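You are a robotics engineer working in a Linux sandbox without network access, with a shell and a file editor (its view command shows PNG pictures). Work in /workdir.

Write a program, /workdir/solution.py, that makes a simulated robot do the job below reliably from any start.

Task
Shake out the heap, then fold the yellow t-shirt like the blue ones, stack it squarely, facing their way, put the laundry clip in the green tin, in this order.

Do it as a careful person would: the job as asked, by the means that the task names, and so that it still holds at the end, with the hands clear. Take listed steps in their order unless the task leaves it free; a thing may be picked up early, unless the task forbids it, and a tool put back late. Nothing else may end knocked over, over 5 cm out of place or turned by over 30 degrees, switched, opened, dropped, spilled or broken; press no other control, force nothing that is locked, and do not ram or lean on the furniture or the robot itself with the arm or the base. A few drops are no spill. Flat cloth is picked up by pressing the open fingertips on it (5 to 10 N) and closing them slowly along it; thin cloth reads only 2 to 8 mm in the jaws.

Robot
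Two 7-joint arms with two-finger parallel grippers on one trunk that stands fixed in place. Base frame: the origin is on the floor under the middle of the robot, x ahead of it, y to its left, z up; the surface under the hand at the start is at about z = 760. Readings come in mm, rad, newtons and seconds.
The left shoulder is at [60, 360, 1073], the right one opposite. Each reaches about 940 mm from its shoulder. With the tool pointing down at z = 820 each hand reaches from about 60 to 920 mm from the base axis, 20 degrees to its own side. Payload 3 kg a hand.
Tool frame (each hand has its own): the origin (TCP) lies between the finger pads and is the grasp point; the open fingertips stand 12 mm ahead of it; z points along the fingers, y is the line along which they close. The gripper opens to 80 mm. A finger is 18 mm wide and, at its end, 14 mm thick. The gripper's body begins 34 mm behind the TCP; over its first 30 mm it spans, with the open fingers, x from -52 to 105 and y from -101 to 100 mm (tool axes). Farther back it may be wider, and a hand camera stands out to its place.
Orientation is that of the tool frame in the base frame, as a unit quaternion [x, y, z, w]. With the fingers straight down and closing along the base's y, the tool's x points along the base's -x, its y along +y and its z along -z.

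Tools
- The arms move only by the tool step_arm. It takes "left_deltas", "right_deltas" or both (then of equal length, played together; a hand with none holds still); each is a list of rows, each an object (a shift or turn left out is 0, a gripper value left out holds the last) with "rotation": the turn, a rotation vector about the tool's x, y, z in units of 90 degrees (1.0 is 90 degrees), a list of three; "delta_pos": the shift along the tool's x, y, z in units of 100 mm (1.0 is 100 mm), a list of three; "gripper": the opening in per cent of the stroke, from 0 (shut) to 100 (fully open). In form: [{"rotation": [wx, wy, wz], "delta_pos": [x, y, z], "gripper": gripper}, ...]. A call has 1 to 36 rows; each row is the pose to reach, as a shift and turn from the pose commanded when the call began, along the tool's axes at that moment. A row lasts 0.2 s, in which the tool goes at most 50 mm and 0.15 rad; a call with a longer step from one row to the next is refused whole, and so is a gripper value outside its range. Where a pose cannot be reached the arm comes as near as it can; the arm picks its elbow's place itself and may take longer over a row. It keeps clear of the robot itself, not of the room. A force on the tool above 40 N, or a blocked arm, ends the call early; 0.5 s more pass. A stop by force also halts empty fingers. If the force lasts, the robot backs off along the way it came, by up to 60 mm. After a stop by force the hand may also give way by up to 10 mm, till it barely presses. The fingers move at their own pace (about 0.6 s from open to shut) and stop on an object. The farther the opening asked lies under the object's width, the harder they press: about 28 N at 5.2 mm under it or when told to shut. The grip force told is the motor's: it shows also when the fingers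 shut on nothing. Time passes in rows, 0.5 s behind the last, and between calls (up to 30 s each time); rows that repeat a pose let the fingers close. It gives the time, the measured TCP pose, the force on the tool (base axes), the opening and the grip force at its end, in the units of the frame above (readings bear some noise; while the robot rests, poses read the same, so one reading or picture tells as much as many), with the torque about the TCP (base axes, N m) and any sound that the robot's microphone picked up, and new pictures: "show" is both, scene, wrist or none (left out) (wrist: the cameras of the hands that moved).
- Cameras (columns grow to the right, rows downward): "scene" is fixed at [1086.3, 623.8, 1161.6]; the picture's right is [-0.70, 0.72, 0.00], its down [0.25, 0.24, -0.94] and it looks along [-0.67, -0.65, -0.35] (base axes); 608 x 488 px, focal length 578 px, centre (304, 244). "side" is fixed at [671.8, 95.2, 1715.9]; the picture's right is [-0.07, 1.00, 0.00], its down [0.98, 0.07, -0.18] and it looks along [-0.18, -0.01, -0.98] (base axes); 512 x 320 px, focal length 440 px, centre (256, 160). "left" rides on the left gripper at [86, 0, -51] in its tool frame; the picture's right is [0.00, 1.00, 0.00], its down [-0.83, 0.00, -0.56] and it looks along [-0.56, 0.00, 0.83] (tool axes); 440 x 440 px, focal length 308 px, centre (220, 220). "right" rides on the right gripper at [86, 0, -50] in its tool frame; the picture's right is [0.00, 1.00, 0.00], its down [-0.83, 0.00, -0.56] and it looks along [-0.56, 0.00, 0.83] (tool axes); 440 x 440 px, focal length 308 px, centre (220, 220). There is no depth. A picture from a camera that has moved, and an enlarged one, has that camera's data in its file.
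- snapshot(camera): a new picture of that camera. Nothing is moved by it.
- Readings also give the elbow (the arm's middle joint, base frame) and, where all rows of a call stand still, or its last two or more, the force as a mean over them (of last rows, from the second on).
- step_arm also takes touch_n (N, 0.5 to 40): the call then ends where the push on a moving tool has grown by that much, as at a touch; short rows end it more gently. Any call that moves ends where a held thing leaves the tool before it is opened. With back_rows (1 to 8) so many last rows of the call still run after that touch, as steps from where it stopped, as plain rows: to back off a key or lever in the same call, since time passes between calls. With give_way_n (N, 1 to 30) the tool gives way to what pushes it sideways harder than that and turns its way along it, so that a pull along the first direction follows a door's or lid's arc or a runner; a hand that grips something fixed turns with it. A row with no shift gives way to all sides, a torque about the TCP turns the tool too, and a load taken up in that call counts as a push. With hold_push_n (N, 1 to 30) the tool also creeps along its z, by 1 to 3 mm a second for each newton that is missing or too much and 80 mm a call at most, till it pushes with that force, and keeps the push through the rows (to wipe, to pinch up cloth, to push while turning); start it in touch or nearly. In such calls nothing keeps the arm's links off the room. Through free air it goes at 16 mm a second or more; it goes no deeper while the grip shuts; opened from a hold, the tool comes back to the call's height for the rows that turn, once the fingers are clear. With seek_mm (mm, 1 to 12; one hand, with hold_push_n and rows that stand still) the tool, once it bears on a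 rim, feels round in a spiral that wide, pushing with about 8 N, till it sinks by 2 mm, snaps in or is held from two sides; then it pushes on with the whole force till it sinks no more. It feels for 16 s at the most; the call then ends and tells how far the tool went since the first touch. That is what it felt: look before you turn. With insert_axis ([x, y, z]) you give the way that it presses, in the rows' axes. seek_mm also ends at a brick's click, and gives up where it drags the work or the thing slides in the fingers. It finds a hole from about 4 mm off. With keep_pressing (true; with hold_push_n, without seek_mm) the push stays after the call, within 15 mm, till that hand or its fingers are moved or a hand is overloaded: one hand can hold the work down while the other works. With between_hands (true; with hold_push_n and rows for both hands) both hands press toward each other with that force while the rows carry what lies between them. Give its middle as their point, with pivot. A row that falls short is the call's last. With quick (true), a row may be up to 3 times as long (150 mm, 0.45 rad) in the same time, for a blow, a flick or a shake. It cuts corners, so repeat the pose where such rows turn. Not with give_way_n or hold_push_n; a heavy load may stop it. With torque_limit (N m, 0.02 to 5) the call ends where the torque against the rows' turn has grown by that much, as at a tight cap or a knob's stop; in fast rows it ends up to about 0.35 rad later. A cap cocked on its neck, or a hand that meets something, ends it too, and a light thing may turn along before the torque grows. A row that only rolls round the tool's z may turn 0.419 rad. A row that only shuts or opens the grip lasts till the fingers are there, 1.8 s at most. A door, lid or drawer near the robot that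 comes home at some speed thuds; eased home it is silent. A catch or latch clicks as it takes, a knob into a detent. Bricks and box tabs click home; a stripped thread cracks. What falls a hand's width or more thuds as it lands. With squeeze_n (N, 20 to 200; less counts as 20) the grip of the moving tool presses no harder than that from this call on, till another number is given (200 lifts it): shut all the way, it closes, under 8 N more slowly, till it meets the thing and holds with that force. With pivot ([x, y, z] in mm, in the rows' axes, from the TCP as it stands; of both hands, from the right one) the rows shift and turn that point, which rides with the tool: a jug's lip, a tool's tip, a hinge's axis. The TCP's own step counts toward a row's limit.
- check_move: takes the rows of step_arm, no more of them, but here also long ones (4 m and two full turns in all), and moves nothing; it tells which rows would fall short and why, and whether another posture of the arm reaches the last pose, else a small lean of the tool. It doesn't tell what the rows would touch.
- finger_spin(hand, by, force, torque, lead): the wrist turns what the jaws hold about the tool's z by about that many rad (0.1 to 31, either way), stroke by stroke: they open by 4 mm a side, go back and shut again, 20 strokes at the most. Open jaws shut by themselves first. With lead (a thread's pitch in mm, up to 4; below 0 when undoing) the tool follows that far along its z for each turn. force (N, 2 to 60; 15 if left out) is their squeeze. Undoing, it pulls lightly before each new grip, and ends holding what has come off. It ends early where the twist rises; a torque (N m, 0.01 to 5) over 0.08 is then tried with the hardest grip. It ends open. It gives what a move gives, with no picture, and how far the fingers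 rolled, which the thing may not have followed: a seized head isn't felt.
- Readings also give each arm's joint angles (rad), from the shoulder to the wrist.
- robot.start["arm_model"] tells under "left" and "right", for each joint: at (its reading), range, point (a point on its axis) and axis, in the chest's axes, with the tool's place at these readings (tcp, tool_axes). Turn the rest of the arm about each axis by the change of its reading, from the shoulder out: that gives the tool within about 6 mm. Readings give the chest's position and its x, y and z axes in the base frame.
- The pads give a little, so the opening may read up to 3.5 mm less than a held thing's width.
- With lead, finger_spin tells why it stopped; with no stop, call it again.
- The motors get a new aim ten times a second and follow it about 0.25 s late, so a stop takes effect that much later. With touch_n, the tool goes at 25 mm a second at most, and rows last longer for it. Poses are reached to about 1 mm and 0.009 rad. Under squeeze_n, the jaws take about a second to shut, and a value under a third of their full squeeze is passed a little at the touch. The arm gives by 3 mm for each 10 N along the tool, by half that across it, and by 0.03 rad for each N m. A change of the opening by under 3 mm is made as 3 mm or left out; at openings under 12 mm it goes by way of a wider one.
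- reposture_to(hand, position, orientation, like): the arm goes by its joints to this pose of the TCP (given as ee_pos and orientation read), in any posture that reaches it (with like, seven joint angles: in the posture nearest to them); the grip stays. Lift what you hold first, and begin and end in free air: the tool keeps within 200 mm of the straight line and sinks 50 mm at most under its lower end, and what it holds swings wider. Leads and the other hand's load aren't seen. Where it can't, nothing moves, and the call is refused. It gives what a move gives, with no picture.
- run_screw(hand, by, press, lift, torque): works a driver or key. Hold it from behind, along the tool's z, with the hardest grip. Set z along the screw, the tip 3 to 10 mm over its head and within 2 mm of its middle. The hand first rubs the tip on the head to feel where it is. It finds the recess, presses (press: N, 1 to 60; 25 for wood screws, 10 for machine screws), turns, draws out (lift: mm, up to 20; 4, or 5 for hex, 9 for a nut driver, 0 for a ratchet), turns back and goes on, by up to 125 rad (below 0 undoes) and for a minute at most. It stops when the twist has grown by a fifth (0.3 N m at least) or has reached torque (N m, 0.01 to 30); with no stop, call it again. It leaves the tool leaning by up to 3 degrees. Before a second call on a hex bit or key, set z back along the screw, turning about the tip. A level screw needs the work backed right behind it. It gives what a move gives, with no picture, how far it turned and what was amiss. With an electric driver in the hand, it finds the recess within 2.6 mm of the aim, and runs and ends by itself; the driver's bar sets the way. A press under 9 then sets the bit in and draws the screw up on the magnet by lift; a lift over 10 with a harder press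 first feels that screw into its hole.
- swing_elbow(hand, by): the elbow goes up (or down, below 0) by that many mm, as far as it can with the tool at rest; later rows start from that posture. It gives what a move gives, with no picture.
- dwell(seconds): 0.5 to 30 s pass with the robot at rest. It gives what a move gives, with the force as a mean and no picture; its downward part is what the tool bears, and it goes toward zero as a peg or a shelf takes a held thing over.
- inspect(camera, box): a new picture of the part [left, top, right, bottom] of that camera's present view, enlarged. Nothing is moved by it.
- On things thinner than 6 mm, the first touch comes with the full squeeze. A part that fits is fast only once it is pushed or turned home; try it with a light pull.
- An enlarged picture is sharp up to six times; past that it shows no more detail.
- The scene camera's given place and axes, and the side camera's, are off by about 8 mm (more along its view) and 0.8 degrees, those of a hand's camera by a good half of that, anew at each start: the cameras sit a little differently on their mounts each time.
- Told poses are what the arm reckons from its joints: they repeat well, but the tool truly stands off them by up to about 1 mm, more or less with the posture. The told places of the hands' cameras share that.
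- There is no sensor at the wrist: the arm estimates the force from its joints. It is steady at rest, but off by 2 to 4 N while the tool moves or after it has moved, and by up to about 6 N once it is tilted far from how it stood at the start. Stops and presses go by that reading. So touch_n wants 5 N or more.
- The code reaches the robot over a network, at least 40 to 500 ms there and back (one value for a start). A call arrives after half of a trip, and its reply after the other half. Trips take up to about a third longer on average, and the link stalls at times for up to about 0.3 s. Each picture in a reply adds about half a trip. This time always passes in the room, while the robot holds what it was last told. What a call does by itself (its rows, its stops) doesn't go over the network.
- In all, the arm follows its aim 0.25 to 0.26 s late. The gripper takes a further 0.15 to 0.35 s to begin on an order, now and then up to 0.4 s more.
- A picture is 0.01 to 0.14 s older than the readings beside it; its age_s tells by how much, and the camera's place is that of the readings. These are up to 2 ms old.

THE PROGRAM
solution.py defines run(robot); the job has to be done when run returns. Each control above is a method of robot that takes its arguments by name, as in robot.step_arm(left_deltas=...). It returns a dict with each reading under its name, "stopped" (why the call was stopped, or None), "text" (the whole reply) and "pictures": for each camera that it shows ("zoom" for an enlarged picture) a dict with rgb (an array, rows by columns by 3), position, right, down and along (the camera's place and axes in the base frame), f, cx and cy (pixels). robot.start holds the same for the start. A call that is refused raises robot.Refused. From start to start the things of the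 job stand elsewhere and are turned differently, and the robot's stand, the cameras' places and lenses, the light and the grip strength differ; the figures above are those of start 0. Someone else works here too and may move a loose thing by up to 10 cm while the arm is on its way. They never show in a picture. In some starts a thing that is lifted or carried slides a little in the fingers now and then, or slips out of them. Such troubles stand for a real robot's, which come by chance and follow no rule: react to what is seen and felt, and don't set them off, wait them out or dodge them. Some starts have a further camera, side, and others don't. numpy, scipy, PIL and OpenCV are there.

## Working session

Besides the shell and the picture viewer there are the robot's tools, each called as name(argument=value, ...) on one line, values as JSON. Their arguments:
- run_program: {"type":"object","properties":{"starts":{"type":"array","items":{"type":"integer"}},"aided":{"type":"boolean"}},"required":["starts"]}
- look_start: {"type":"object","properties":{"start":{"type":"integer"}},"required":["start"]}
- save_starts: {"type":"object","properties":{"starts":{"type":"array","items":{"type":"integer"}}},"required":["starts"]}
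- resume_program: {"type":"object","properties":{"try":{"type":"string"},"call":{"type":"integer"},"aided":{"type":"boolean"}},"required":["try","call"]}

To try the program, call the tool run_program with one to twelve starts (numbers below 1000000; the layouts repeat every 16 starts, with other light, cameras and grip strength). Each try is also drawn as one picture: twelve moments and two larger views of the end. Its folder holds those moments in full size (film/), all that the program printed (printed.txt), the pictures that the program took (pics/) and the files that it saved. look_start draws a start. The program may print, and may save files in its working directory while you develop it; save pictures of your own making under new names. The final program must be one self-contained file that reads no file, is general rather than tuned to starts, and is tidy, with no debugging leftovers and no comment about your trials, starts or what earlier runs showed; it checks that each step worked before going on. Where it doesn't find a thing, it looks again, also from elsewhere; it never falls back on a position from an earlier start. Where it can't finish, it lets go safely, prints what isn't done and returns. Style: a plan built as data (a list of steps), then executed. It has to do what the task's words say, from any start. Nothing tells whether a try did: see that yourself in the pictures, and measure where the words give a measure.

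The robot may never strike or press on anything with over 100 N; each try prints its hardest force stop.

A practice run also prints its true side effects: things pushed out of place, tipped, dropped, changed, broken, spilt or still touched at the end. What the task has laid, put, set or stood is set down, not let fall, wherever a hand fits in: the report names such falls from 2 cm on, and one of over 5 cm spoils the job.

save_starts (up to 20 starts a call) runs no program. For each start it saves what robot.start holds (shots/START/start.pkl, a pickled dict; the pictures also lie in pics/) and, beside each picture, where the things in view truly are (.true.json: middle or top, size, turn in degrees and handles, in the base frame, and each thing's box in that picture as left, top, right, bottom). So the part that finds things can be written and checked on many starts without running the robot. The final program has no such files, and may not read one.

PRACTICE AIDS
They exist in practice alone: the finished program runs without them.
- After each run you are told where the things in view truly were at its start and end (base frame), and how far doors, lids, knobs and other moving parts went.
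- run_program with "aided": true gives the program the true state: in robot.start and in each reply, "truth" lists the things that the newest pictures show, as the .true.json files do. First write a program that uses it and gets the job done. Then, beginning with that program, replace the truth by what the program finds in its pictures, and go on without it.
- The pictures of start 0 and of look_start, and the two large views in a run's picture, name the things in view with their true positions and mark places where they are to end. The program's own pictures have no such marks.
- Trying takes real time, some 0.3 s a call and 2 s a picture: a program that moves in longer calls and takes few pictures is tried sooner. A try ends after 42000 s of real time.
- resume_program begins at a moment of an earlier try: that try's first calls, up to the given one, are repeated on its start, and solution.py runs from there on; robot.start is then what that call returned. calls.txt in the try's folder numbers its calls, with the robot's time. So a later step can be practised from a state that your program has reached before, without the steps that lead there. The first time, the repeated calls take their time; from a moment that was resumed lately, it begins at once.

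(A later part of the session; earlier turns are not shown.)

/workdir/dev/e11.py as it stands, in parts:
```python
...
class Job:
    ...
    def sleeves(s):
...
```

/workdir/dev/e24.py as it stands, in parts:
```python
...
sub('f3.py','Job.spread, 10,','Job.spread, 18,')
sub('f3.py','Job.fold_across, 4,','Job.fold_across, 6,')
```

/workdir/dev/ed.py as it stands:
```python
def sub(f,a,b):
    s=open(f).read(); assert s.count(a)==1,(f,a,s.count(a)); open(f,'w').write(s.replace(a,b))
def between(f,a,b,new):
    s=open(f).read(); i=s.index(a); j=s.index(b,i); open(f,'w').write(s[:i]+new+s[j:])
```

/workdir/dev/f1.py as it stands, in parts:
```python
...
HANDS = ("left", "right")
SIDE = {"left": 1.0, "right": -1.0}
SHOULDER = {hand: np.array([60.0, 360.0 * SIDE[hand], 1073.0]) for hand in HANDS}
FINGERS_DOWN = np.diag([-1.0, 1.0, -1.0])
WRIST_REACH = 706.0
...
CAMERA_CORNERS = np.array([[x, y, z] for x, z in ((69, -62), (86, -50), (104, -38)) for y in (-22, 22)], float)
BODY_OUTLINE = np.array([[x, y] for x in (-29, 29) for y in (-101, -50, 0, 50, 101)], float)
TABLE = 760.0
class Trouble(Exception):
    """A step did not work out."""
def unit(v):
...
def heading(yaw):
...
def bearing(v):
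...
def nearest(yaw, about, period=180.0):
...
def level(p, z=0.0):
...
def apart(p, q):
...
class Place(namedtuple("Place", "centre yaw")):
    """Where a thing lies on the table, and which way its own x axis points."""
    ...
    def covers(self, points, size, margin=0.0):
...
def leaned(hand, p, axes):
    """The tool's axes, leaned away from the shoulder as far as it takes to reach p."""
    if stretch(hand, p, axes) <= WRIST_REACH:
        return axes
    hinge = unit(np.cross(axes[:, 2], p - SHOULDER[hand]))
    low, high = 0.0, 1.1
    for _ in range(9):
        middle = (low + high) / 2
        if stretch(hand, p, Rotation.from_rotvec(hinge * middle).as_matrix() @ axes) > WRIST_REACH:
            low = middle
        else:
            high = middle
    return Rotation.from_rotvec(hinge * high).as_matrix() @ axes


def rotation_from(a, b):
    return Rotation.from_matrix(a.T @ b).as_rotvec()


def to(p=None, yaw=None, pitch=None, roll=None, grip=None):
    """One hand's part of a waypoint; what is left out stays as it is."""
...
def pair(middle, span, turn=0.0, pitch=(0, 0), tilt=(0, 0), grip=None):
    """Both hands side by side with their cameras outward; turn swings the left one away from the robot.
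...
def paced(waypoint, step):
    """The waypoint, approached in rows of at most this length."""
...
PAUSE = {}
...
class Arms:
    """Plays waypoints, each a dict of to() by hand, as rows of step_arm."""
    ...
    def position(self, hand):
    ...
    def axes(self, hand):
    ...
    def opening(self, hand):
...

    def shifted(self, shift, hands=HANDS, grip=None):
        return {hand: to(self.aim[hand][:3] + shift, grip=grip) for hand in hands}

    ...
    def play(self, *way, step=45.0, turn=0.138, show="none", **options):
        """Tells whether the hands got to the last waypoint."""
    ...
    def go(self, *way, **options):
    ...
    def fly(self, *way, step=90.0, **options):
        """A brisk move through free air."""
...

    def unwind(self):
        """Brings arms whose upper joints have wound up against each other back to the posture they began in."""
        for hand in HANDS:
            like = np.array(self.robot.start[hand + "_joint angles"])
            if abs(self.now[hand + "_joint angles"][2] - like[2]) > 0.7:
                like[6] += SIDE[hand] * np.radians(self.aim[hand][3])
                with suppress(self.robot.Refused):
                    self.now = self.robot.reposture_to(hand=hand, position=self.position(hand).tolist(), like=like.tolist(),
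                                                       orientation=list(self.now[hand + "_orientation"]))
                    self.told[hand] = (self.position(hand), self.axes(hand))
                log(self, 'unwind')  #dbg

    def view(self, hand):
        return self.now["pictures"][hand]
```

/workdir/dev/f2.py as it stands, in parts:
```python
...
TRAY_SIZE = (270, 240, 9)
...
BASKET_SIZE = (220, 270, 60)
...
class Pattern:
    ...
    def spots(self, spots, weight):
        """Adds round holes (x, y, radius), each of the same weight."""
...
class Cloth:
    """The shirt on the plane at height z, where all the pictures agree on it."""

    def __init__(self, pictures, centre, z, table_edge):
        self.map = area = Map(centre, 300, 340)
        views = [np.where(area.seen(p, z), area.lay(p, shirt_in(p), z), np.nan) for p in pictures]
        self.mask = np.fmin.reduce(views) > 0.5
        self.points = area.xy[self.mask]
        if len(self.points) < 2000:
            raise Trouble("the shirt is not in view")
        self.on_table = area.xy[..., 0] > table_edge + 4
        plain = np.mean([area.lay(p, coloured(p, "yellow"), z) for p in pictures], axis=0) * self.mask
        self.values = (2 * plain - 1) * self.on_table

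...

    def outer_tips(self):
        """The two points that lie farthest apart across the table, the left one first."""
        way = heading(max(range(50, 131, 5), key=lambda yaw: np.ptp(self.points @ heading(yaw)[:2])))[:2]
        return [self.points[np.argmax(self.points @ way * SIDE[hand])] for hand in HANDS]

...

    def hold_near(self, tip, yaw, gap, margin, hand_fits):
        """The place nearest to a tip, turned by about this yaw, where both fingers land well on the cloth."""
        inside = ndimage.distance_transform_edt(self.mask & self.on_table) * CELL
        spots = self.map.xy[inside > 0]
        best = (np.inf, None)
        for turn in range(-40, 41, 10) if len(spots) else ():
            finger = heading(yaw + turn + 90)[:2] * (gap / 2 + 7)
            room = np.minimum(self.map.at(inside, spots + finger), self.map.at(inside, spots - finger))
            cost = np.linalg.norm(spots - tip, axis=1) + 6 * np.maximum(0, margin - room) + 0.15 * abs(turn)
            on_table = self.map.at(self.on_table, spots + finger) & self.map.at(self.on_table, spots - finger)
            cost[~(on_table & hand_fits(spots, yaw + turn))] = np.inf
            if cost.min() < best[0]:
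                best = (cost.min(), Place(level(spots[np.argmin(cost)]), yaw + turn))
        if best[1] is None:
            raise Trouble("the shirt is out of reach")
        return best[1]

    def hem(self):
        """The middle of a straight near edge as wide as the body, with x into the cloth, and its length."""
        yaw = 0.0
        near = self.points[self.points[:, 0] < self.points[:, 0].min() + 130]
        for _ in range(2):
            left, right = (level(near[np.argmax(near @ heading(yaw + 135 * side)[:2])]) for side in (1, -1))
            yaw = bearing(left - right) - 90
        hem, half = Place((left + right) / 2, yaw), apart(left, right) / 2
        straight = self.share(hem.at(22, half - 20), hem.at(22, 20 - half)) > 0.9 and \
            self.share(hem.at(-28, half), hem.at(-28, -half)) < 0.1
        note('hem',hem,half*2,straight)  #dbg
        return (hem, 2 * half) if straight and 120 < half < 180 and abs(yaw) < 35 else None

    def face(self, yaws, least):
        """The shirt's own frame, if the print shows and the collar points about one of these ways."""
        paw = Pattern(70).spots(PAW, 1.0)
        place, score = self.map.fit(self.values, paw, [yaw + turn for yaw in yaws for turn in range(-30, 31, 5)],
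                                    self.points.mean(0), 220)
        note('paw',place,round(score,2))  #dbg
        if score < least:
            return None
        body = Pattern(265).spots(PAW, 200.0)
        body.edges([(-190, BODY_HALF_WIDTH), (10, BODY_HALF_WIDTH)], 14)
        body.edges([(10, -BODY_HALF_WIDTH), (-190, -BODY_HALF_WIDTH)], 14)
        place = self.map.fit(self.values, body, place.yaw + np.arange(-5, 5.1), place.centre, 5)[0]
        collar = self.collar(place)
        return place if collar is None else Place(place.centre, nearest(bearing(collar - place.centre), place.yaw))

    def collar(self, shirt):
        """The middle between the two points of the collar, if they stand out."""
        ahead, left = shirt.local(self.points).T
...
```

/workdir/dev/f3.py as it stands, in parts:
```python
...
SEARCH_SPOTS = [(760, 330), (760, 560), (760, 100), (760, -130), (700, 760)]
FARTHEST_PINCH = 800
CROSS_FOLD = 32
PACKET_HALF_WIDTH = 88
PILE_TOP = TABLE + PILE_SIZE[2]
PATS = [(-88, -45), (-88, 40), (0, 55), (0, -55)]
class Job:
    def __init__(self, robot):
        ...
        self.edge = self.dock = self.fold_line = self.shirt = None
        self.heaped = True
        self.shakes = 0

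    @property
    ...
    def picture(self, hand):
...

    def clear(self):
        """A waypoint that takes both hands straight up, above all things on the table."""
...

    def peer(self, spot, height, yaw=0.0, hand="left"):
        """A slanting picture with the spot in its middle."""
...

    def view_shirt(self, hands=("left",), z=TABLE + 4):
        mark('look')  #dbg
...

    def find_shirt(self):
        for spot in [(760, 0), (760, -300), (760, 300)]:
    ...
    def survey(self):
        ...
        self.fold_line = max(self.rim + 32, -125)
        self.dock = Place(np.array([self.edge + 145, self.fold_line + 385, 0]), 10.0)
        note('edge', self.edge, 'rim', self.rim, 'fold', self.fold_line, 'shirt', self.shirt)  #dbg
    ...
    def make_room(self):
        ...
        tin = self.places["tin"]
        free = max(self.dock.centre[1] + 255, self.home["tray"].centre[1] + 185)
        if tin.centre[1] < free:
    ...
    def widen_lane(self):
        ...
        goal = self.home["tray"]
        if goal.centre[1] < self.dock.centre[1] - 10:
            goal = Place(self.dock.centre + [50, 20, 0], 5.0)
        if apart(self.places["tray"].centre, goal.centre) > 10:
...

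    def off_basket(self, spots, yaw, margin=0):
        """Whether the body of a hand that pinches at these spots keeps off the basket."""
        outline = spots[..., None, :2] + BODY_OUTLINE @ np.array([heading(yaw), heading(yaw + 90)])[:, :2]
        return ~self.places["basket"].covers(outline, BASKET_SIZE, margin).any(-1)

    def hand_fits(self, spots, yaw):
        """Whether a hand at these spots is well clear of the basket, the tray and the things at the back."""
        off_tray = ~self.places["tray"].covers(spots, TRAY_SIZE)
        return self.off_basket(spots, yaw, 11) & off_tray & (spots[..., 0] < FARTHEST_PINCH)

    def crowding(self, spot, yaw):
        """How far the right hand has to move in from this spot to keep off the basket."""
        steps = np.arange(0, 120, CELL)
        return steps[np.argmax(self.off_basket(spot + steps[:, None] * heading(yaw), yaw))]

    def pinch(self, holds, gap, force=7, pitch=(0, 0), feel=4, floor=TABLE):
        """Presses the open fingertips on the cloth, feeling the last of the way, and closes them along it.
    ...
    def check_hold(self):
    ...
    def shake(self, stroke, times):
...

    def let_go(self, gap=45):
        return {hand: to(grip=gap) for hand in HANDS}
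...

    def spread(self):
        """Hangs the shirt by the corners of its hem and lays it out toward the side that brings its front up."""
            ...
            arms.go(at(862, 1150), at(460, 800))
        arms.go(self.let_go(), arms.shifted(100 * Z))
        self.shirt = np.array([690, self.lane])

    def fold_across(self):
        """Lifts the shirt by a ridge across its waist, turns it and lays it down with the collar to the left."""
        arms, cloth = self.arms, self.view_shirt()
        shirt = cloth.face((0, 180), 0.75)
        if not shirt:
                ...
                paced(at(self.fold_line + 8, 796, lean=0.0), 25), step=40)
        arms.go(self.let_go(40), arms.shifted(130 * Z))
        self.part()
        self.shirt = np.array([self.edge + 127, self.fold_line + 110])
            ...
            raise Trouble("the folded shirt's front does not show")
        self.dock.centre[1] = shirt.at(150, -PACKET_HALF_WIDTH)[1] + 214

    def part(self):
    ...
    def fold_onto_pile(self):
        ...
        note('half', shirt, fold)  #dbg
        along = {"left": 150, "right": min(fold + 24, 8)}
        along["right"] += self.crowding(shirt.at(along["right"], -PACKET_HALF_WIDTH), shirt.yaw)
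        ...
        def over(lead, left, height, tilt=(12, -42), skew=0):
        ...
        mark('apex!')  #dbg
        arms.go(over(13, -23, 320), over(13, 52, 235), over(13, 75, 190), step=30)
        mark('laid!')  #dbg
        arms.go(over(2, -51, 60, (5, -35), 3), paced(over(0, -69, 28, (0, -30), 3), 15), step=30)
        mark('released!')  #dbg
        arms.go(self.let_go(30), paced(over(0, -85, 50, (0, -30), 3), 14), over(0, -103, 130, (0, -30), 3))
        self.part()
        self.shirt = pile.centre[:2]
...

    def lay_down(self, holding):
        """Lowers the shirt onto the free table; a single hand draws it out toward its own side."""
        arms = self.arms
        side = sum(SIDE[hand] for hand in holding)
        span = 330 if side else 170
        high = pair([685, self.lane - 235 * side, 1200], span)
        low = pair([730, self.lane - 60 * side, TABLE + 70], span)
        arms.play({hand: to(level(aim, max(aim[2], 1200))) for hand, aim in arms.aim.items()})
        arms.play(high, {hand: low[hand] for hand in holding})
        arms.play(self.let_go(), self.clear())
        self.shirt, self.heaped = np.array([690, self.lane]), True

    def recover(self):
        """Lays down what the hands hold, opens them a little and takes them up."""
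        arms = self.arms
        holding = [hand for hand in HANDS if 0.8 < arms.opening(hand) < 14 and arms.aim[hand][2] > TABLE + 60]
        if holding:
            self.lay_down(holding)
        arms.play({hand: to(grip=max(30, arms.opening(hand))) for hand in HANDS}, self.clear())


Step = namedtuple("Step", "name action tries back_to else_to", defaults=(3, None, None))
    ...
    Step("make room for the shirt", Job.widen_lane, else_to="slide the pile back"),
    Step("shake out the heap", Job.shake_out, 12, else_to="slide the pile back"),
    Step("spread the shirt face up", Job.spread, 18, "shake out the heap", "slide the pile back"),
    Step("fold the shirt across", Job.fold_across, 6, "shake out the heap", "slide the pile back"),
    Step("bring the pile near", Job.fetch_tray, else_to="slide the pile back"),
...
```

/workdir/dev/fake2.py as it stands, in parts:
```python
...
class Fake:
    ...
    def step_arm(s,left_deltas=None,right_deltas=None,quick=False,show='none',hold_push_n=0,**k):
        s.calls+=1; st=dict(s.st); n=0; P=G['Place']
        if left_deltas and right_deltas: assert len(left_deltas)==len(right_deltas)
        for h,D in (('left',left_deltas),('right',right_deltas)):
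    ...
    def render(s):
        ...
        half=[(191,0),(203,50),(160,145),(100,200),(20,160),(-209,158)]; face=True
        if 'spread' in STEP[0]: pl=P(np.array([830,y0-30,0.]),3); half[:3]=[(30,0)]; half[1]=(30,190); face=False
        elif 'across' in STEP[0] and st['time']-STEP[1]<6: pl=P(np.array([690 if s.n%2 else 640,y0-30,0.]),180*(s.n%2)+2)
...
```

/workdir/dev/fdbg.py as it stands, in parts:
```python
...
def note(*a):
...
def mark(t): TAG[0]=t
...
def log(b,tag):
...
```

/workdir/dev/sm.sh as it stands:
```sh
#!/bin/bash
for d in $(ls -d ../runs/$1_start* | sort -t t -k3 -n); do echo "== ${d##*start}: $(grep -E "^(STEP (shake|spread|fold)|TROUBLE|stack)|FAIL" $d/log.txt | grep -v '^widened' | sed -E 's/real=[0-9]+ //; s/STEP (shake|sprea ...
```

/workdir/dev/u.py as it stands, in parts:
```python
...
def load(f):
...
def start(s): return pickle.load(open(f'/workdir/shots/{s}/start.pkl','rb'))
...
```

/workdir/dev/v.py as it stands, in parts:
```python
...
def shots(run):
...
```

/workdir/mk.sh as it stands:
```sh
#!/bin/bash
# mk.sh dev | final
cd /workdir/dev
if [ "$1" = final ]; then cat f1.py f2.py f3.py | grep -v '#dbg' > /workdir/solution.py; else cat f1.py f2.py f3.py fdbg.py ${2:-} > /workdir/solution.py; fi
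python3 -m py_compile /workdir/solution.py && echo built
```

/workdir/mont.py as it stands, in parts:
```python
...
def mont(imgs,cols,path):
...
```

View /workdir/pics/a.png

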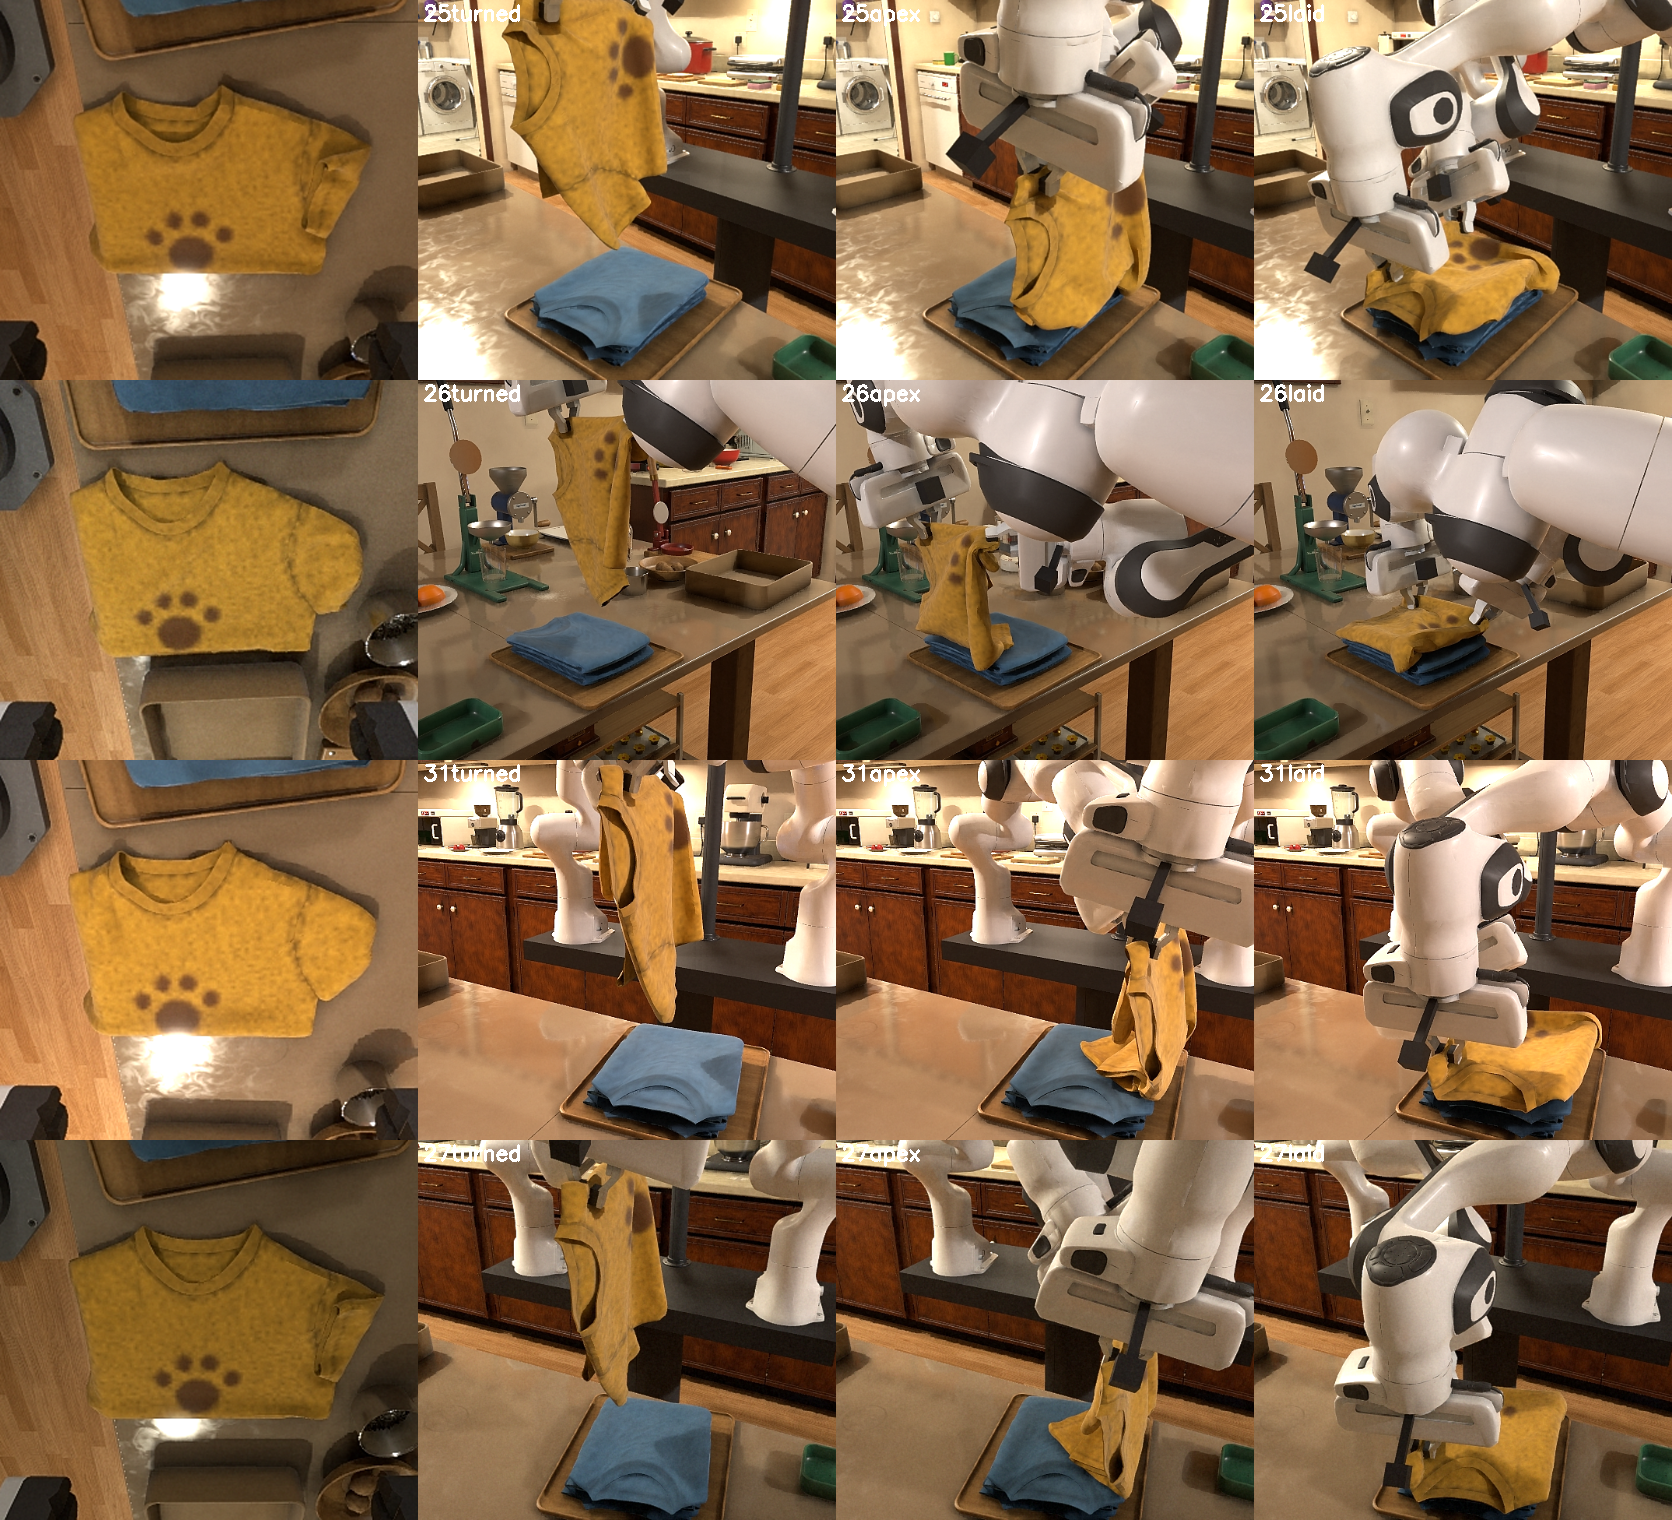

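```bash
cd /workdir/dev; cp f3.py f3_024.py; cp f2.py f2_024.py; cp f1.py f1_024.py; cat > t27.py <<'E'
from v import *
import re
G={}; exec(open('/workdir/dev/f1.py').read()+open('/workdir/dev/f2.py').read()+'\ndef note(*a): pass',G)
ims=[]
for run,s in (('024','17'),('024','26'),('024','36'),('024','19'),('024','22'),('024','25'),('024','27')):
    r=f'/workdir/runs/{run}_start{s}'; S=shots(r); edge=[float(l.split()[1]) for l in open(r+'/log.txt') if l.startswith('edge')][0]; out=[]
    for i,(d,g) in enumerate(S[:-1]):
        if d['tag']!='trail' or d['L'][2]>910 or S[i+1][0]['tag']!='look': continue
        lane=(d['L'][1]+d['R'][1])/2
        try: c=G['Cloth']([load(g[h]) for h in('left','right')],(670,lane),764,edge); p=c.points[c.points[:,0].argmin()]
        except Exception as e: out.append('none'); continue
        c2=G['Cloth']([load(S[i+1][1]['left'])],(670,lane),764,edge); q=c2.points[c2.points[:,0].argmin()]
        out.append('(%d,%d|%d,%d|%d)'%(p[0],p[1]-lane,q[0],q[1]-lane,len(c.points)/100))
        if len(ims)<40: ims.append(np.dstack([c.mask,c2.mask,c2.mask])[40:260,40:300][::-1,::-1].astype(np.uint8)*200)
    print(s,' '.join(out))
mont(ims,8,'/workdir/pics/a.png')
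E
python3 t27.py; grep -h "^var" ../runs/024_start*/log.txt | tr '\n' ' '; ls -d ../runs/024_start* | tr '\n' ' '; for s in 36 26 19 29; do grep -B0 -A0 "^pinch {" ../runs/024_start$s/log.txt | grep "yaw=-[89][0-9]" | grep -E "'left': (1[1-5]|[0-9]|-[0-9]+), 'right': (8|-[0-9])\}" | tail -1 | cut -c1-250; done
```

```text
17 (586,118|592,50|57) none (588,100|596,92|70) none none (704,310|728,124|68) (574,58|580,52|83) (564,-16|564,-18|50) (562,48|576,24|49) none (530,-160|550,-102|113) (558,148|566,126|60) (584,58|586,62|46) (552,48|568,22|21) none (700,60|706,-118|77) none (560,102|578,66|71) none
26 (568,-102|568,-98|57) (562,-32|532,-2|77) (550,-22|544,-18|47) (512,-194|526,-174|88) none none (556,128|554,120|82) (580,-124|580,-112|35) (526,-144|532,-140|78)
36 (642,-160|642,-64|37) (568,-40|560,-36|69) none (624,-92|630,-76|37) (568,-56|564,-56|57) none none (588,-310|636,-156|105) none (532,-140|544,-72|113) (606,42|604,-6|51) none (600,142|590,170|57) (560,130|562,114|67) (724,-308|666,64|38) (622,-130|652,-132|105) none (552,68|542,74|170)
19 (652,-120|648,-66|28)
22 (596,140|602,28|44)
25 (636,-2|640,-38|21)
27 (658,-8|652,-8|42)
var 10287 var 7804 var 11161 var 11496 var 9534 var 9495 var 9111 var 7731 var 11405 var 11052 var 12436 var 10323 ../runs/024_start17 ../runs/024_start19 ../runs/024_start22 ../runs/024_start25 ../runs/024_start26 ../runs/024_start27 ../runs/024_start28 ../runs/024_start29 ../runs/024_start30 ../runs/024_start31 ../runs/024_start32 ../runs/024_start36 pinch {'left': Place(centre=array([581.6, 238.8,   0. ]), yaw=-84.54447820807965), 'right': Place(centre=array([610.4, -63.5,   0. ]), yaw=95.45552179192035)} {'left': 0, 'right': -7}
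pinch {'left': Place(centre=array([727.7,  91.8,   0. ]), yaw=-88.03473942807948), 'right': Place(centre=array([733.1, -64.1,   0. ]), yaw=91.96526057192052)} {'left': 1, 'right': -7}
pinch {'left': Place(centre=array([752.6,  48.4,   0. ]), yaw=-91.09121622526258), 'right': Place(centre=array([ 749.6, -109.6,    0. ]), yaw=88.90878377473742)} {'left': 15, 'right': -7}
pinch {'left': Place(centre=array([751.1,  59.9,   0. ]), yaw=-90.0), 'right': Place(centre=array([ 751.1, -102.1,    0. ]), yaw=90.0)} {'left': 15, 'right': -7}
```

```bash
cd /workdir/dev; cat > e26.py <<'E'
from ed import *
# ---- f1
sub('f1.py','''SIDE = {"left": 1.0, "right": -1.0}
''','''SIDE = {"left": 1.0, "right": -1.0}
OTHER = {"left": "right", "right": "left"}
''')
sub('f1.py','BODY_OUTLINE = np.array([[x, y] for x in (-29, 29) for y in (-101, -50, 0, 50, 101)], float)',
'''BODY_SIZE = (58, 202)
BODY_OUTLINE = np.array([[x, y] for x in (-0.5, 0.5) for y in np.linspace(-0.5, 0.5, 5)]) * BODY_SIZE''')
sub('f1.py','''    low, high = 0.0, 1.1
''','''    low, high = 0.0, max(0.0, np.arccos(axes[:, 2] @ unit(p - SHOULDER[hand])) - np.arctan2(88.0, 207.0))
''')
sub('f1.py','''def rotation_from(a, b):''','''def keeps_off(spots, yaw, place, size, margin=0.0):
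    """Whether the body of a hand that stands upright at these spots keeps off a thing."""
    outline = spots[..., None, :2] + BODY_OUTLINE @ np.array([heading(yaw), heading(yaw + 90)])[:, :2]
    return ~place.covers(outline, size, margin).any(-1)


def rotation_from(a, b):''')
sub('f1.py','''    def shifted(self''','''    def span(self):
        return apart(self.position("left"), self.position("right"))

    def shifted(self''')
between('f1.py','    def unwind(self):','    def view(self','''    def release(self, hands=HANDS, gap=45, lift=90):
        self.go({hand: to(grip=gap) for hand in hands}, self.shifted(lift * Z, hands))

    def unwind(self):
        """Brings raised arms whose upper joints have wound up against each other back to the posture they began in."""
        for hand in HANDS:
            like = np.array(self.robot.start[hand + "_joint angles"])
            if abs(self.now[hand + "_joint angles"][2] - like[2]) > 0.7 and self.position(hand)[2] > TABLE + 190:
                like[6] += SIDE[hand] * np.radians(self.aim[hand][3])
                with suppress(self.robot.Refused):
                    reply = self.robot.reposture_to(hand=hand, position=self.position(hand).tolist(), like=like.tolist(),
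                                                    orientation=list(self.now[hand + "_orientation"]))
                    self.now = {**reply, "pictures": self.now["pictures"]}
                    self.told[hand] = (self.position(hand), self.axes(hand))
                log(self, 'unwind')  #dbg

''')
# ---- f2
sub('f2.py','def __init__(self, pictures, centre, z, table_edge):','def __init__(self, pictures, centre, z, table_edge, least=2000):')
sub('f2.py','if len(self.points) < 2000:','if len(self.points) < least:')
between('f2.py','    def outer_tips(self):','    def hold_near(','''    def tip(self, yaw):
        """The point that lies farthest this way."""
        return self.points[np.argmax(self.points @ heading(yaw)[:2])]

    def outer_tips(self):
        """The two points that lie farthest apart across the table, by the hand on whose side they are."""
        yaw = max(range(50, 131, 5), key=lambda yaw: np.ptp(self.points @ heading(yaw)[:2]))
        return {"left": self.tip(yaw), "right": self.tip(yaw + 180)}

''')
sub('f2.py','straight and 120 < half < 180 and abs(yaw) < 35','straight and 137 < half < 169 and abs(yaw) < 30')
between('f2.py','        collar = self.collar(place)','XXXX' if 0 else '    def collar(self','''        for turn in (0, -6, 6, -12, 12):
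            collar = self.collar(Place(place.centre, place.yaw + turn))
            if collar is not None:
                return Place(place.centre, nearest(bearing(collar - place.centre), place.yaw))
        return place

''')
# ---- f3
sub('f3.py','CROSS_FOLD = 32','CROSS_FOLD = 28')
sub('f3.py','''        self.heaped = True
        self.shakes = 0
''','')
between('f3.py','    def clear(self):','    def peer(','''    def clear(self, hands=HANDS):
        """A waypoint that takes the hands straight up, above all things on the table."""
        return {hand: to(level(self.arms.aim[hand], max(self.arms.aim[hand][2], TABLE + 150))) for hand in hands}

    def take_pictures(self, poses):
        self.arms.play(self.clear(poses), poses, PAUSE, step=90, turn=0.3, quick=True, show="wrist")
        self.arms.unwind()

    def look(self, hand, p, yaw=0.0, pitch=0.0):
        """A picture with the hand at this pose; the other hand makes room."""
        other = OTHER[hand]
        aside = p[1] - SIDE[hand] * max(400, SIDE[hand] * (p[1] - self.arms.aim[other][1]))
        self.take_pictures({hand: to(p, yaw, pitch, 0, 80), other: to([560, aside, 1100], 0, 0, 0, 80)})
        return self.picture(hand)

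''')
between('f3.py','    def view_shirt(','    def find_shirt(','''    def view_shirt(self, cameras=("left",), z=TABLE + 4, free=HANDS):
        """Looks at the shirt from above; a hand that is not free holds on."""
        mark('look')  #dbg
        poses = pair(level(self.shirt, 1080), 330, grip=80)
        self.take_pictures({hand: poses[hand] for hand in free})
        cloth = Cloth([self.picture(hand) for hand in cameras], self.shirt, z, self.edge)
        self.shirt = cloth.points.mean(0)
        return cloth

''')
sub('f3.py','self.edge + 145, self.fold_line + 385','self.edge + 132, self.fold_line + 380')
sub('f3.py','self.dock.centre + [50, 20, 0]','self.dock.centre + [63, 25, 0]')
sub('f3.py','if goal.centre[1] < self.dock.centre[1] - 10:','if goal.centre[1] < self.dock.centre[1] - 5:')
sub('f3.py','max(self.dock.centre[1] + 255,','max(self.dock.centre[1] + 260,')
between('f3.py','    def off_basket(','    def pinch(','''    def off_basket(self, spots, yaw, margin=0):
        return keeps_off(spots, yaw, self.places["basket"], BASKET_SIZE, margin)

    def hand_fits(self, spots, yaw):
        """Whether a hand at these spots is well clear of the basket, the tray and the things at the back."""
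        off_tray = ~self.places["tray"].covers(spots, TRAY_SIZE)
        return self.off_basket(spots, yaw, 11) & off_tray & (spots[..., 0] < FARTHEST_PINCH)

    def crowding(self, spot, yaw):
        """How far the right hand has to move in from this spot to keep off the basket."""
        for shift in range(0, 50, 2):
            if self.off_basket(spot + shift * heading(yaw), yaw):
                return shift
        raise Trouble("the shirt lies too near the basket")

''')
between('f3.py','    def let_go(self','    def spread(','''    def shake_and_trail(self):
        """Hangs the shirt taut between the hands, shakes it and trails it onto the table, still holding it.

        Tells how far to the left of the middle its tail comes to lie.
        """
        arms = self.arms

        def at(x, z, span):
            return pair([x, self.lane, z], span)

        span = min(arms.span(), 340)
        mark('hang')  #dbg
        arms.fly(arms.shifted(130 * Z), at(660, 1050, span), at(520, 1170, span), step=70)
        mark('widened')  #dbg
        taut = not arms.play(at(520, 1170, 378), step=15, touch_n=7)
        self.check_hold()
        span = arms.span() - 14 * taut
        arms.go(at(520, 1170, span))
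        self.shake((40, 0, -70), 3)
        mark('trail!')  #dbg
        arms.go(paced(at(self.edge - 58, 960, span), 80), at(680, 880, span), at(self.edge + 212, 900, span),
                step=55, quick=True, show="wrist")
        self.shirt = np.array([670, self.lane])
        cloth = Cloth([self.picture(hand) for hand in HANDS], self.shirt, TABLE + 4, self.edge, least=0)
        arms.go(at(self.edge + 252, 822, min(span, 250)))
        return cloth.tip(180)[1] - self.lane if len(cloth.points) else 0.0

    def take_tail(self, hand, cloth):
        """Pinches the nearest tip of the shirt with one hand, beside the other that holds on."""
        aim = self.arms.aim[OTHER[hand]]

        def fits(spots, yaw):
            return self.hand_fits(spots, yaw) & keeps_off(spots, yaw, Place(aim[:3], aim[3]), BODY_SIZE, 45)

        hold = cloth.hold_near(cloth.tip(180 - 20 * SIDE[hand]), -90 * SIDE[hand], 40, 7, fits)
        self.pinch({hand: hold}, 40, pitch=[10], feel=10)

    def shake_out(self):
        """Shakes the shirt by two of its tips and trails it onto the table, till its hem lies flat and nearest.

        That takes a hold by both sleeves. With any other hold a free tip hangs lowest, and one hand changes over to it.
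        """
        cloth = self.view_shirt(HANDS)
        holds = {hand: cloth.hold_near(tip, -90 * SIDE[hand], 40, 7, self.hand_fits)
                 for hand, tip in cloth.outer_tips().items()}
        if apart(holds["left"].centre, holds["right"].centre) < 125:
            self.pinch({"left": holds["left"]}, 40, pitch=[10], feel=28)
            self.lay_down(["left"])
            raise Trouble("the heap is too small for both hands")
        self.pinch(holds, 40, pitch=(10, 10), feel=28)
        hand = "right"
        for changes_left in range(HOLD_CHANGES, -1, -1):
            hand = "left" if self.shake_and_trail() > 25 * SIDE[hand] else "right"
            self.arms.release([hand])
            cloth = self.view_shirt([hand], free=[hand])
            if cloth.hem():
                return self.arms.release([OTHER[hand]])
            if changes_left:
                note('STEP shake again', hand)  #dbg
                self.take_tail(hand, cloth)
        raise Trouble("the hem does not come to lie flat")

''')
sub('f3.py','''        arms.go(self.let_go(), arms.shifted(100 * Z))
        self.shirt = np.array([690, self.lane])
''','''        self.shirt = np.array([690, self.lane])
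        arms.release(["left"])
        if not self.view_shirt(free=["left"]).face((0, 180), 0.75):
            raise Trouble("the shirt does not lie face up")
        arms.release(["right"])
''')
sub('f3.py','        arms.go(self.let_go(40), arms.shifted(130 * Z))\n','        arms.release(gap=40, lift=130)\n')
sub('f3.py','''        self.dock.centre[1] = shirt.at(150, -PACKET_HALF_WIDTH)[1] + 214
''','''        left_hold = shirt.at(150, -PACKET_HALF_WIDTH)[1]
        self.dock.centre[1] = np.clip(FARTHEST_DOCK, left_hold + 204, left_hold + 214)
''')
sub('f3.py','FARTHEST_PINCH = 800\n','FARTHEST_PINCH = 800\nFARTHEST_DOCK = 305\nHOLD_CHANGES = 7\n')
sub('f3.py','min(fold + 24, 8)','min(fold + 22, 8)')
sub('f3.py','''        arms.go(over(13, -23, 320), over(13, 52, 235), over(13, 75, 190), step=30)
''','''        if not arms.play(over(11, -23, 320), over(11, 52, 235), over(11, 75, 190), step=30) and arms.now["stopped"]:
            raise Trouble(arms.now["stopped"])
''')
sub('f3.py','''        arms.go(self.let_go(30), paced(over(0, -85, 50, (0, -30), 3), 14), over(0, -103, 130, (0, -30), 3))
''','''        arms.go({hand: to(grip=30) for hand in HANDS},
                paced(over(0, -85, 50, (0, -30), 3), 14), over(0, -103, 130, (0, -30), 3))
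''')
between('f3.py','    def lay_down(','\n\nStep = ','''    def lay_down(self, holding):
        """Lowers the shirt onto the free table; a single hand draws it out toward its own side."""
        arms = self.arms
        side = sum(SIDE[hand] for hand in holding)
        span = 330 if side else 170
        high = pair([610, self.lane - 260 * side, 1200], span)
        low = pair([785, self.lane - 60 * side, TABLE + 70], span)
        arms.play({hand: to(level(aim, max(aim[2], 1200))) for hand, aim in arms.aim.items()})
        arms.play(high, {hand: low[hand] for hand in holding})
        arms.play({hand: to(grip=45) for hand in HANDS}, self.clear())
        self.shirt = np.array([690, self.lane])

    def recover(self):
        """Lays down what the hands hold aloft, opens them a little and takes them up."""
        arms = self.arms
        holding = [hand for hand, aim in arms.aim.items()
                   if 0.8 < arms.opening(hand) < 14 and (aim[2] > TABLE + 70 or aim[0] < self.edge)]
        if holding:
            self.lay_down(holding)
        arms.play({hand: to(grip=max(30, arms.opening(hand))) for hand in HANDS}, self.clear())
''')
sub('f3.py','Job.shake_out, 12,','Job.shake_out, 6,')
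sub('f3.py','Job.spread, 18,','Job.spread, 6,')
sub('f3.py','Job.fold_across, 6,','Job.fold_across, 4,')
E
python3 e26.py; grep -n "let_go\|heaped\|shakes" f3.py; sed -i 's/,764,edge); p=c.points/,764,edge,0); p=c.points/' t27.py; python3 t27.py
```

```text
340:        """Hangs the shirt taut between the hands, shakes it and trails it onto the table, still holding it.
17 (586,118|592,50|57) none (588,100|596,92|70) (624,12|626,10|13) (760,4|728,-64|10) (704,310|728,124|68) (574,58|580,52|83) (564,-16|564,-18|50) (562,48|576,24|49) (732,76|708,-30|8) (530,-160|550,-102|113) (558,148|566,126|60) (584,58|586,62|46) (552,48|568,22|21) (696,30|686,14|19) (700,60|706,-118|77) (656,44|648,104|6) (560,102|578,66|71) (606,2|608,8|18)
26 (568,-102|568,-98|57) (562,-32|532,-2|77) (550,-22|544,-18|47) (512,-194|526,-174|88) none (722,150|612,14|7) (556,128|554,120|82) (580,-124|580,-112|35) (526,-144|532,-140|78)
36 (642,-160|642,-64|37) (568,-40|560,-36|69) (736,266|700,-156|15) (624,-92|630,-76|37) (568,-56|564,-56|57) (664,-42|664,-44|11) (848,-244|696,6|0) (588,-310|636,-156|105) (734,-118|658,16|9) (532,-140|544,-72|113) (606,42|604,-6|51) (738,244|612,8|4) (600,142|590,170|57) (560,130|562,114|67) (724,-308|666,64|38) (622,-130|652,-132|105) (730,90|694,-56|16) (552,68|542,74|170)
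19 (652,-120|648,-66|28)
22 (596,140|602,28|44)
25 (636,-2|640,-38|21)
27 (658,-8|652,-8|42)
```

```bash
cd /workdir/dev; python3 - <<'E'
from ed import *
between('f3.py','        for changes_left in range','        raise Trouble("the hem does not come','''        for _ in range(SHAKES):
            hand = "left" if self.shake_and_trail() > 25 * SIDE[hand] else "right"
            self.arms.release([hand])
            cloth = self.view_shirt([hand], free=[hand])
            if cloth.hem():
                self.arms.release([OTHER[hand]])
                return
            note('STEP shake again', hand)  #dbg
            self.take_tail(hand, cloth)
''')
sub('f3.py','HOLD_CHANGES = 7','SHAKES = 8')
sub('fake2.py',"        if left_deltas and right_deltas: assert","        s.pin=getattr(s,'pin',0)*(getattr(s,'stp',0)==STEP[1])+(hold_push_n>0); s.stp=STEP[1]\n        if left_deltas and right_deltas: assert")
sub('fake2.py',"        if 'spread' in STEP[0]: pl","        if 'spread' in STEP[0] and s.pin: pl=P(np.array([690 if s.n%2 else 640,y0-30,0.]),180*(s.n%2)+2)\n        elif 'spread' in STEP[0] or 'shake' in STEP[0] and s.pin>2: pl")
E
cat > x5.py <<'E'

INJ={10287:('shake_and_trail',1,'left'),7804:('shake_and_trail',2,'right'),11161:('spread',1,'left'),11496:('spread',1,'right'),9495:('fold_across',2,'right'),9111:('fold_across',1,'left'),7731:('fold_onto_pile',2,'left'),11405:('bad',0,''),11052:('spread',1,'both')}
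_ch=Job.check_hold; CNT={}
def check_hold(self):
    f=sys._getframe(1)
    while f.f_code.co_name in('shake',): f=f.f_back
    n=f.f_code.co_name; CNT[n]=CNT.get(n,0)+1; inj=INJ.get(self.k)
    if inj and inj[:2]==(n,CNT[n]):
        H=[inj[2]]
        if inj[2]=='both':
            self.arms.go(pair([690,self.lane,1100],250),PAUSE,PAUSE); H=HANDS
        note('TROUBLE injected'); self.arms.go({h:to(grip=30) for h in H},PAUSE,PAUSE,PAUSE); self.arms.go({h:to(grip=0) for h in H})
    _ch(self)
Job.check_hold=check_hold
_cs=Job.check_stack
def check_stack(self):
    _cs(self); CNT['cs']=CNT.get('cs',0)+1
    if self.k==11405 and CNT['cs']==1: raise Trouble('injected')
Job.check_stack=check_stack
class Enough(BaseException): pass
_pl=Arms.play
def play_capped(self,*a,**k):
    if self.now['time']>560: raise Enough()
    if not TAG[0]:
        f=sys._getframe(1)
        while f.f_code.co_name in('go','fly','release','take_pictures'): f=f.f_back
        TAG[0]='.'+f.f_code.co_name
    return _pl(self,*a,**k)
Arms.play=play_capped
_run=run
def run(robot):
    try: _run(robot)
    except Enough: print('cut short')
E
cd ..; ./mk.sh dev x5.py; cd dev; timeout 570 python3 fake2.py 4 0 10 1 2>&1 | tail -40; grep -E "TROUBLE|FAIL" /tmp/fk/log.txt | cut -c1-150 | head -20; grep -v "^      " /tmp/fk/log.txt | grep -A48 -m1 "STEP shake out" | sed -E 's/real=[0-9]+ //; s/ \[0, 0, 0\]//g' | cut -c1-150
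```

```text
built
  HIT bring the pile near left finger pile [704. 387. 789.] by 25
  HIT fold the shirt onto the pile left cam pile [739. 129. 793.] by 3
  HIT fold the shirt onto the pile right finger pile [614. 241. 834.] by -1
  HIT make room for the shirt left finger pile [568. 321. 788.] by 25
  HIT slide the pile back left finger pile [570. 320. 788.] by 25
4 calls 224 time 442
  HIT make room for the shirt left finger pile [744. 196. 789.] by 25
  HIT bring the pile near left finger pile [632. 246. 789.] by 25
  HIT fold the shirt onto the pile right finger pile [612. 175. 834.] by -1
  HIT slide the pile back left finger pile [570. 239. 788.] by 25
0 calls 136 time 264
  HIT bring the pile near left finger pile [760. 331. 789.] by 25
  HIT fold the shirt onto the pile right finger pile [613. 221. 834.] by -1
  HIT slide the pile back left finger pile [560. 296. 790.] by 23
10 calls 129 time 246
  HIT bring the pile near left finger pile [707. 329. 789.] by 25
  HIT fold the shirt onto the pile right finger pile [613. 212. 834.] by -1
  HIT slide the pile back left finger pile [568. 287. 788.] by 25
1 calls 129 time 245
TROUBLE fake
STEP shake out the heap
look      t=36.2 L [691, 309, 1080] 80.0 R [691, -21, 1080] 80.0 
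pinch {'left': Place(centre=array([689.3, 231.6,   0. ]), yaw=-80.0), 'right': Place(centre=array([725.3,  79.6,   0. ]), yaw=100.0)} {'left': 10, 'ri
over      t=38.7 L [688, 236, 803] 40.0 R [726, 75, 803] 40.0 
pinched   t=42.4 L [688, 236, 803] 5 R [726, 75, 803] 5 
hang      t=44.7 L [520, 199, 1170] 5 R [520, 33, 1170] 5 
widened   t=47.0 L [520, 305, 1170] 5 R [520, -73, 1170] 5 
.shake_and_trail t=47.9 L [520, 305, 1170] 5 R [520, -73, 1170] 5 
shaken    t=50.0 L [520, 305, 1170] 5 R [520, -73, 1170] 5 
trail     t=52.5 L [769, 305, 900] 5 R [769, -73, 900] 5 
.shake_and_trail t=53.8 L [809, 241, 822] 5 R [809, -9, 822] 5 
.shake_out t=55.1 L [809, 241, 912] 45.0 R [809, -9, 822] 5 
look      t=56.8 L [670, 281, 1080] 80.0 R [809, -9, 822] 5 
hem Place(centre=array([663. , 164.8,   0. ]), yaw=-4.707852244372219) 170.57549648176317 False
STEP shake again left
pinch {'left': Place(centre=array([656. , 175.8,   0. ]), yaw=-90.0)} {'left': 10}
over      t=59.7 L [656, 178, 785] 40.0 R [809, -9, 822] 5 
pinched   t=62.2 L [656, 178, 785] 5 R [809, -9, 822] 5 
hang      t=64.5 L [520, 237, 1170] 5 R [520, -5, 1170] 5 
widened   t=66.2 L [520, 305, 1170] 5 R [520, -73, 1170] 5 
.shake_and_trail t=67.1 L [520, 305, 1170] 5 R [520, -73, 1170] 5 
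shaken    t=69.2 L [520, 305, 1170] 5 R [520, -73, 1170] 5 
trail     t=71.7 L [769, 305, 900] 5 R [769, -73, 900] 5 
.shake_and_trail t=73.0 L [809, 241, 822] 5 R [809, -9, 822] 5 
.shake_out t=74.3 L [809, 241, 912] 45.0 R [809, -9, 822] 5 
look      t=76.0 L [670, 281, 1080] 80.0 R [809, -9, 822] 5 
hem Place(centre=array([663. , 164.8,   0. ]), yaw=-4.707852244372219) 170.57549648176317 False
STEP shake again left
pinch {'left': Place(centre=array([656. , 175.8,   0. ]), yaw=-90.0)} {'left': 10}
over      t=78.9 L [656, 178, 785] 40.0 R [809, -9, 822] 5 
pinched   t=81.4 L [656, 178, 785] 5 R [809, -9, 822] 5 
hang      t=83.7 L [520, 237, 1170] 5 R [520, -5, 1170] 5 
widened   t=85.4 L [520, 305, 1170] 5 R [520, -73, 1170] 5 
.shake_and_trail t=86.3 L [520, 305, 1170] 5 R [520, -73, 1170] 5 
shaken    t=88.4 L [520, 305, 1170] 5 R [520, -73, 1170] 5 
trail     t=90.9 L [769, 305, 900] 5 R [769, -73, 900] 5 
.shake_and_trail t=92.2 L [809, 241, 822] 5 R [809, -9, 822] 5 
.shake_out t=93.5 L [809, 241, 912] 45.0 R [809, -9, 822] 5 
look      t=95.2 L [670, 281, 1080] 80.0 R [809, -9, 822] 5 
hem Place(centre=array([622. , 109.8,   0. ]), yaw=2.898576799281713) 316.4048040090416 True
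.shake_out t=96.5 L [670, 281, 1080] 80.0 R [809, -9, 912] 45.0 
STEP spread the shirt face up
look      t=98.2 L [742, 281, 1080] 80.0 R [742, -49, 1080] 80.0 
hem Place(centre=array([621.8, 109.8,   0. ]), yaw=2.898576799281713) 316.4048040090416 True
pinch {'left': Place(centre=array([646.7, 251.5,   0. ]), yaw=-87.10142320071829), 'right': Place(centre=array([660.9, -28.6,   0. ]), yaw=92.89857679
over      t=101.3 L [647, 251, 779] 36.0 R [661, -28, 779] 36.0 
pinched   t=103.4 L [647, 251, 779] 5 R [661, -28, 779] 5 
hang      t=105.9 L [500, 245, 1210] 5 R [500, -13, 1210] 5 
shaken    t=107.6 L [500, 245, 1210] 5 R [500, -13, 1210] 5 
```

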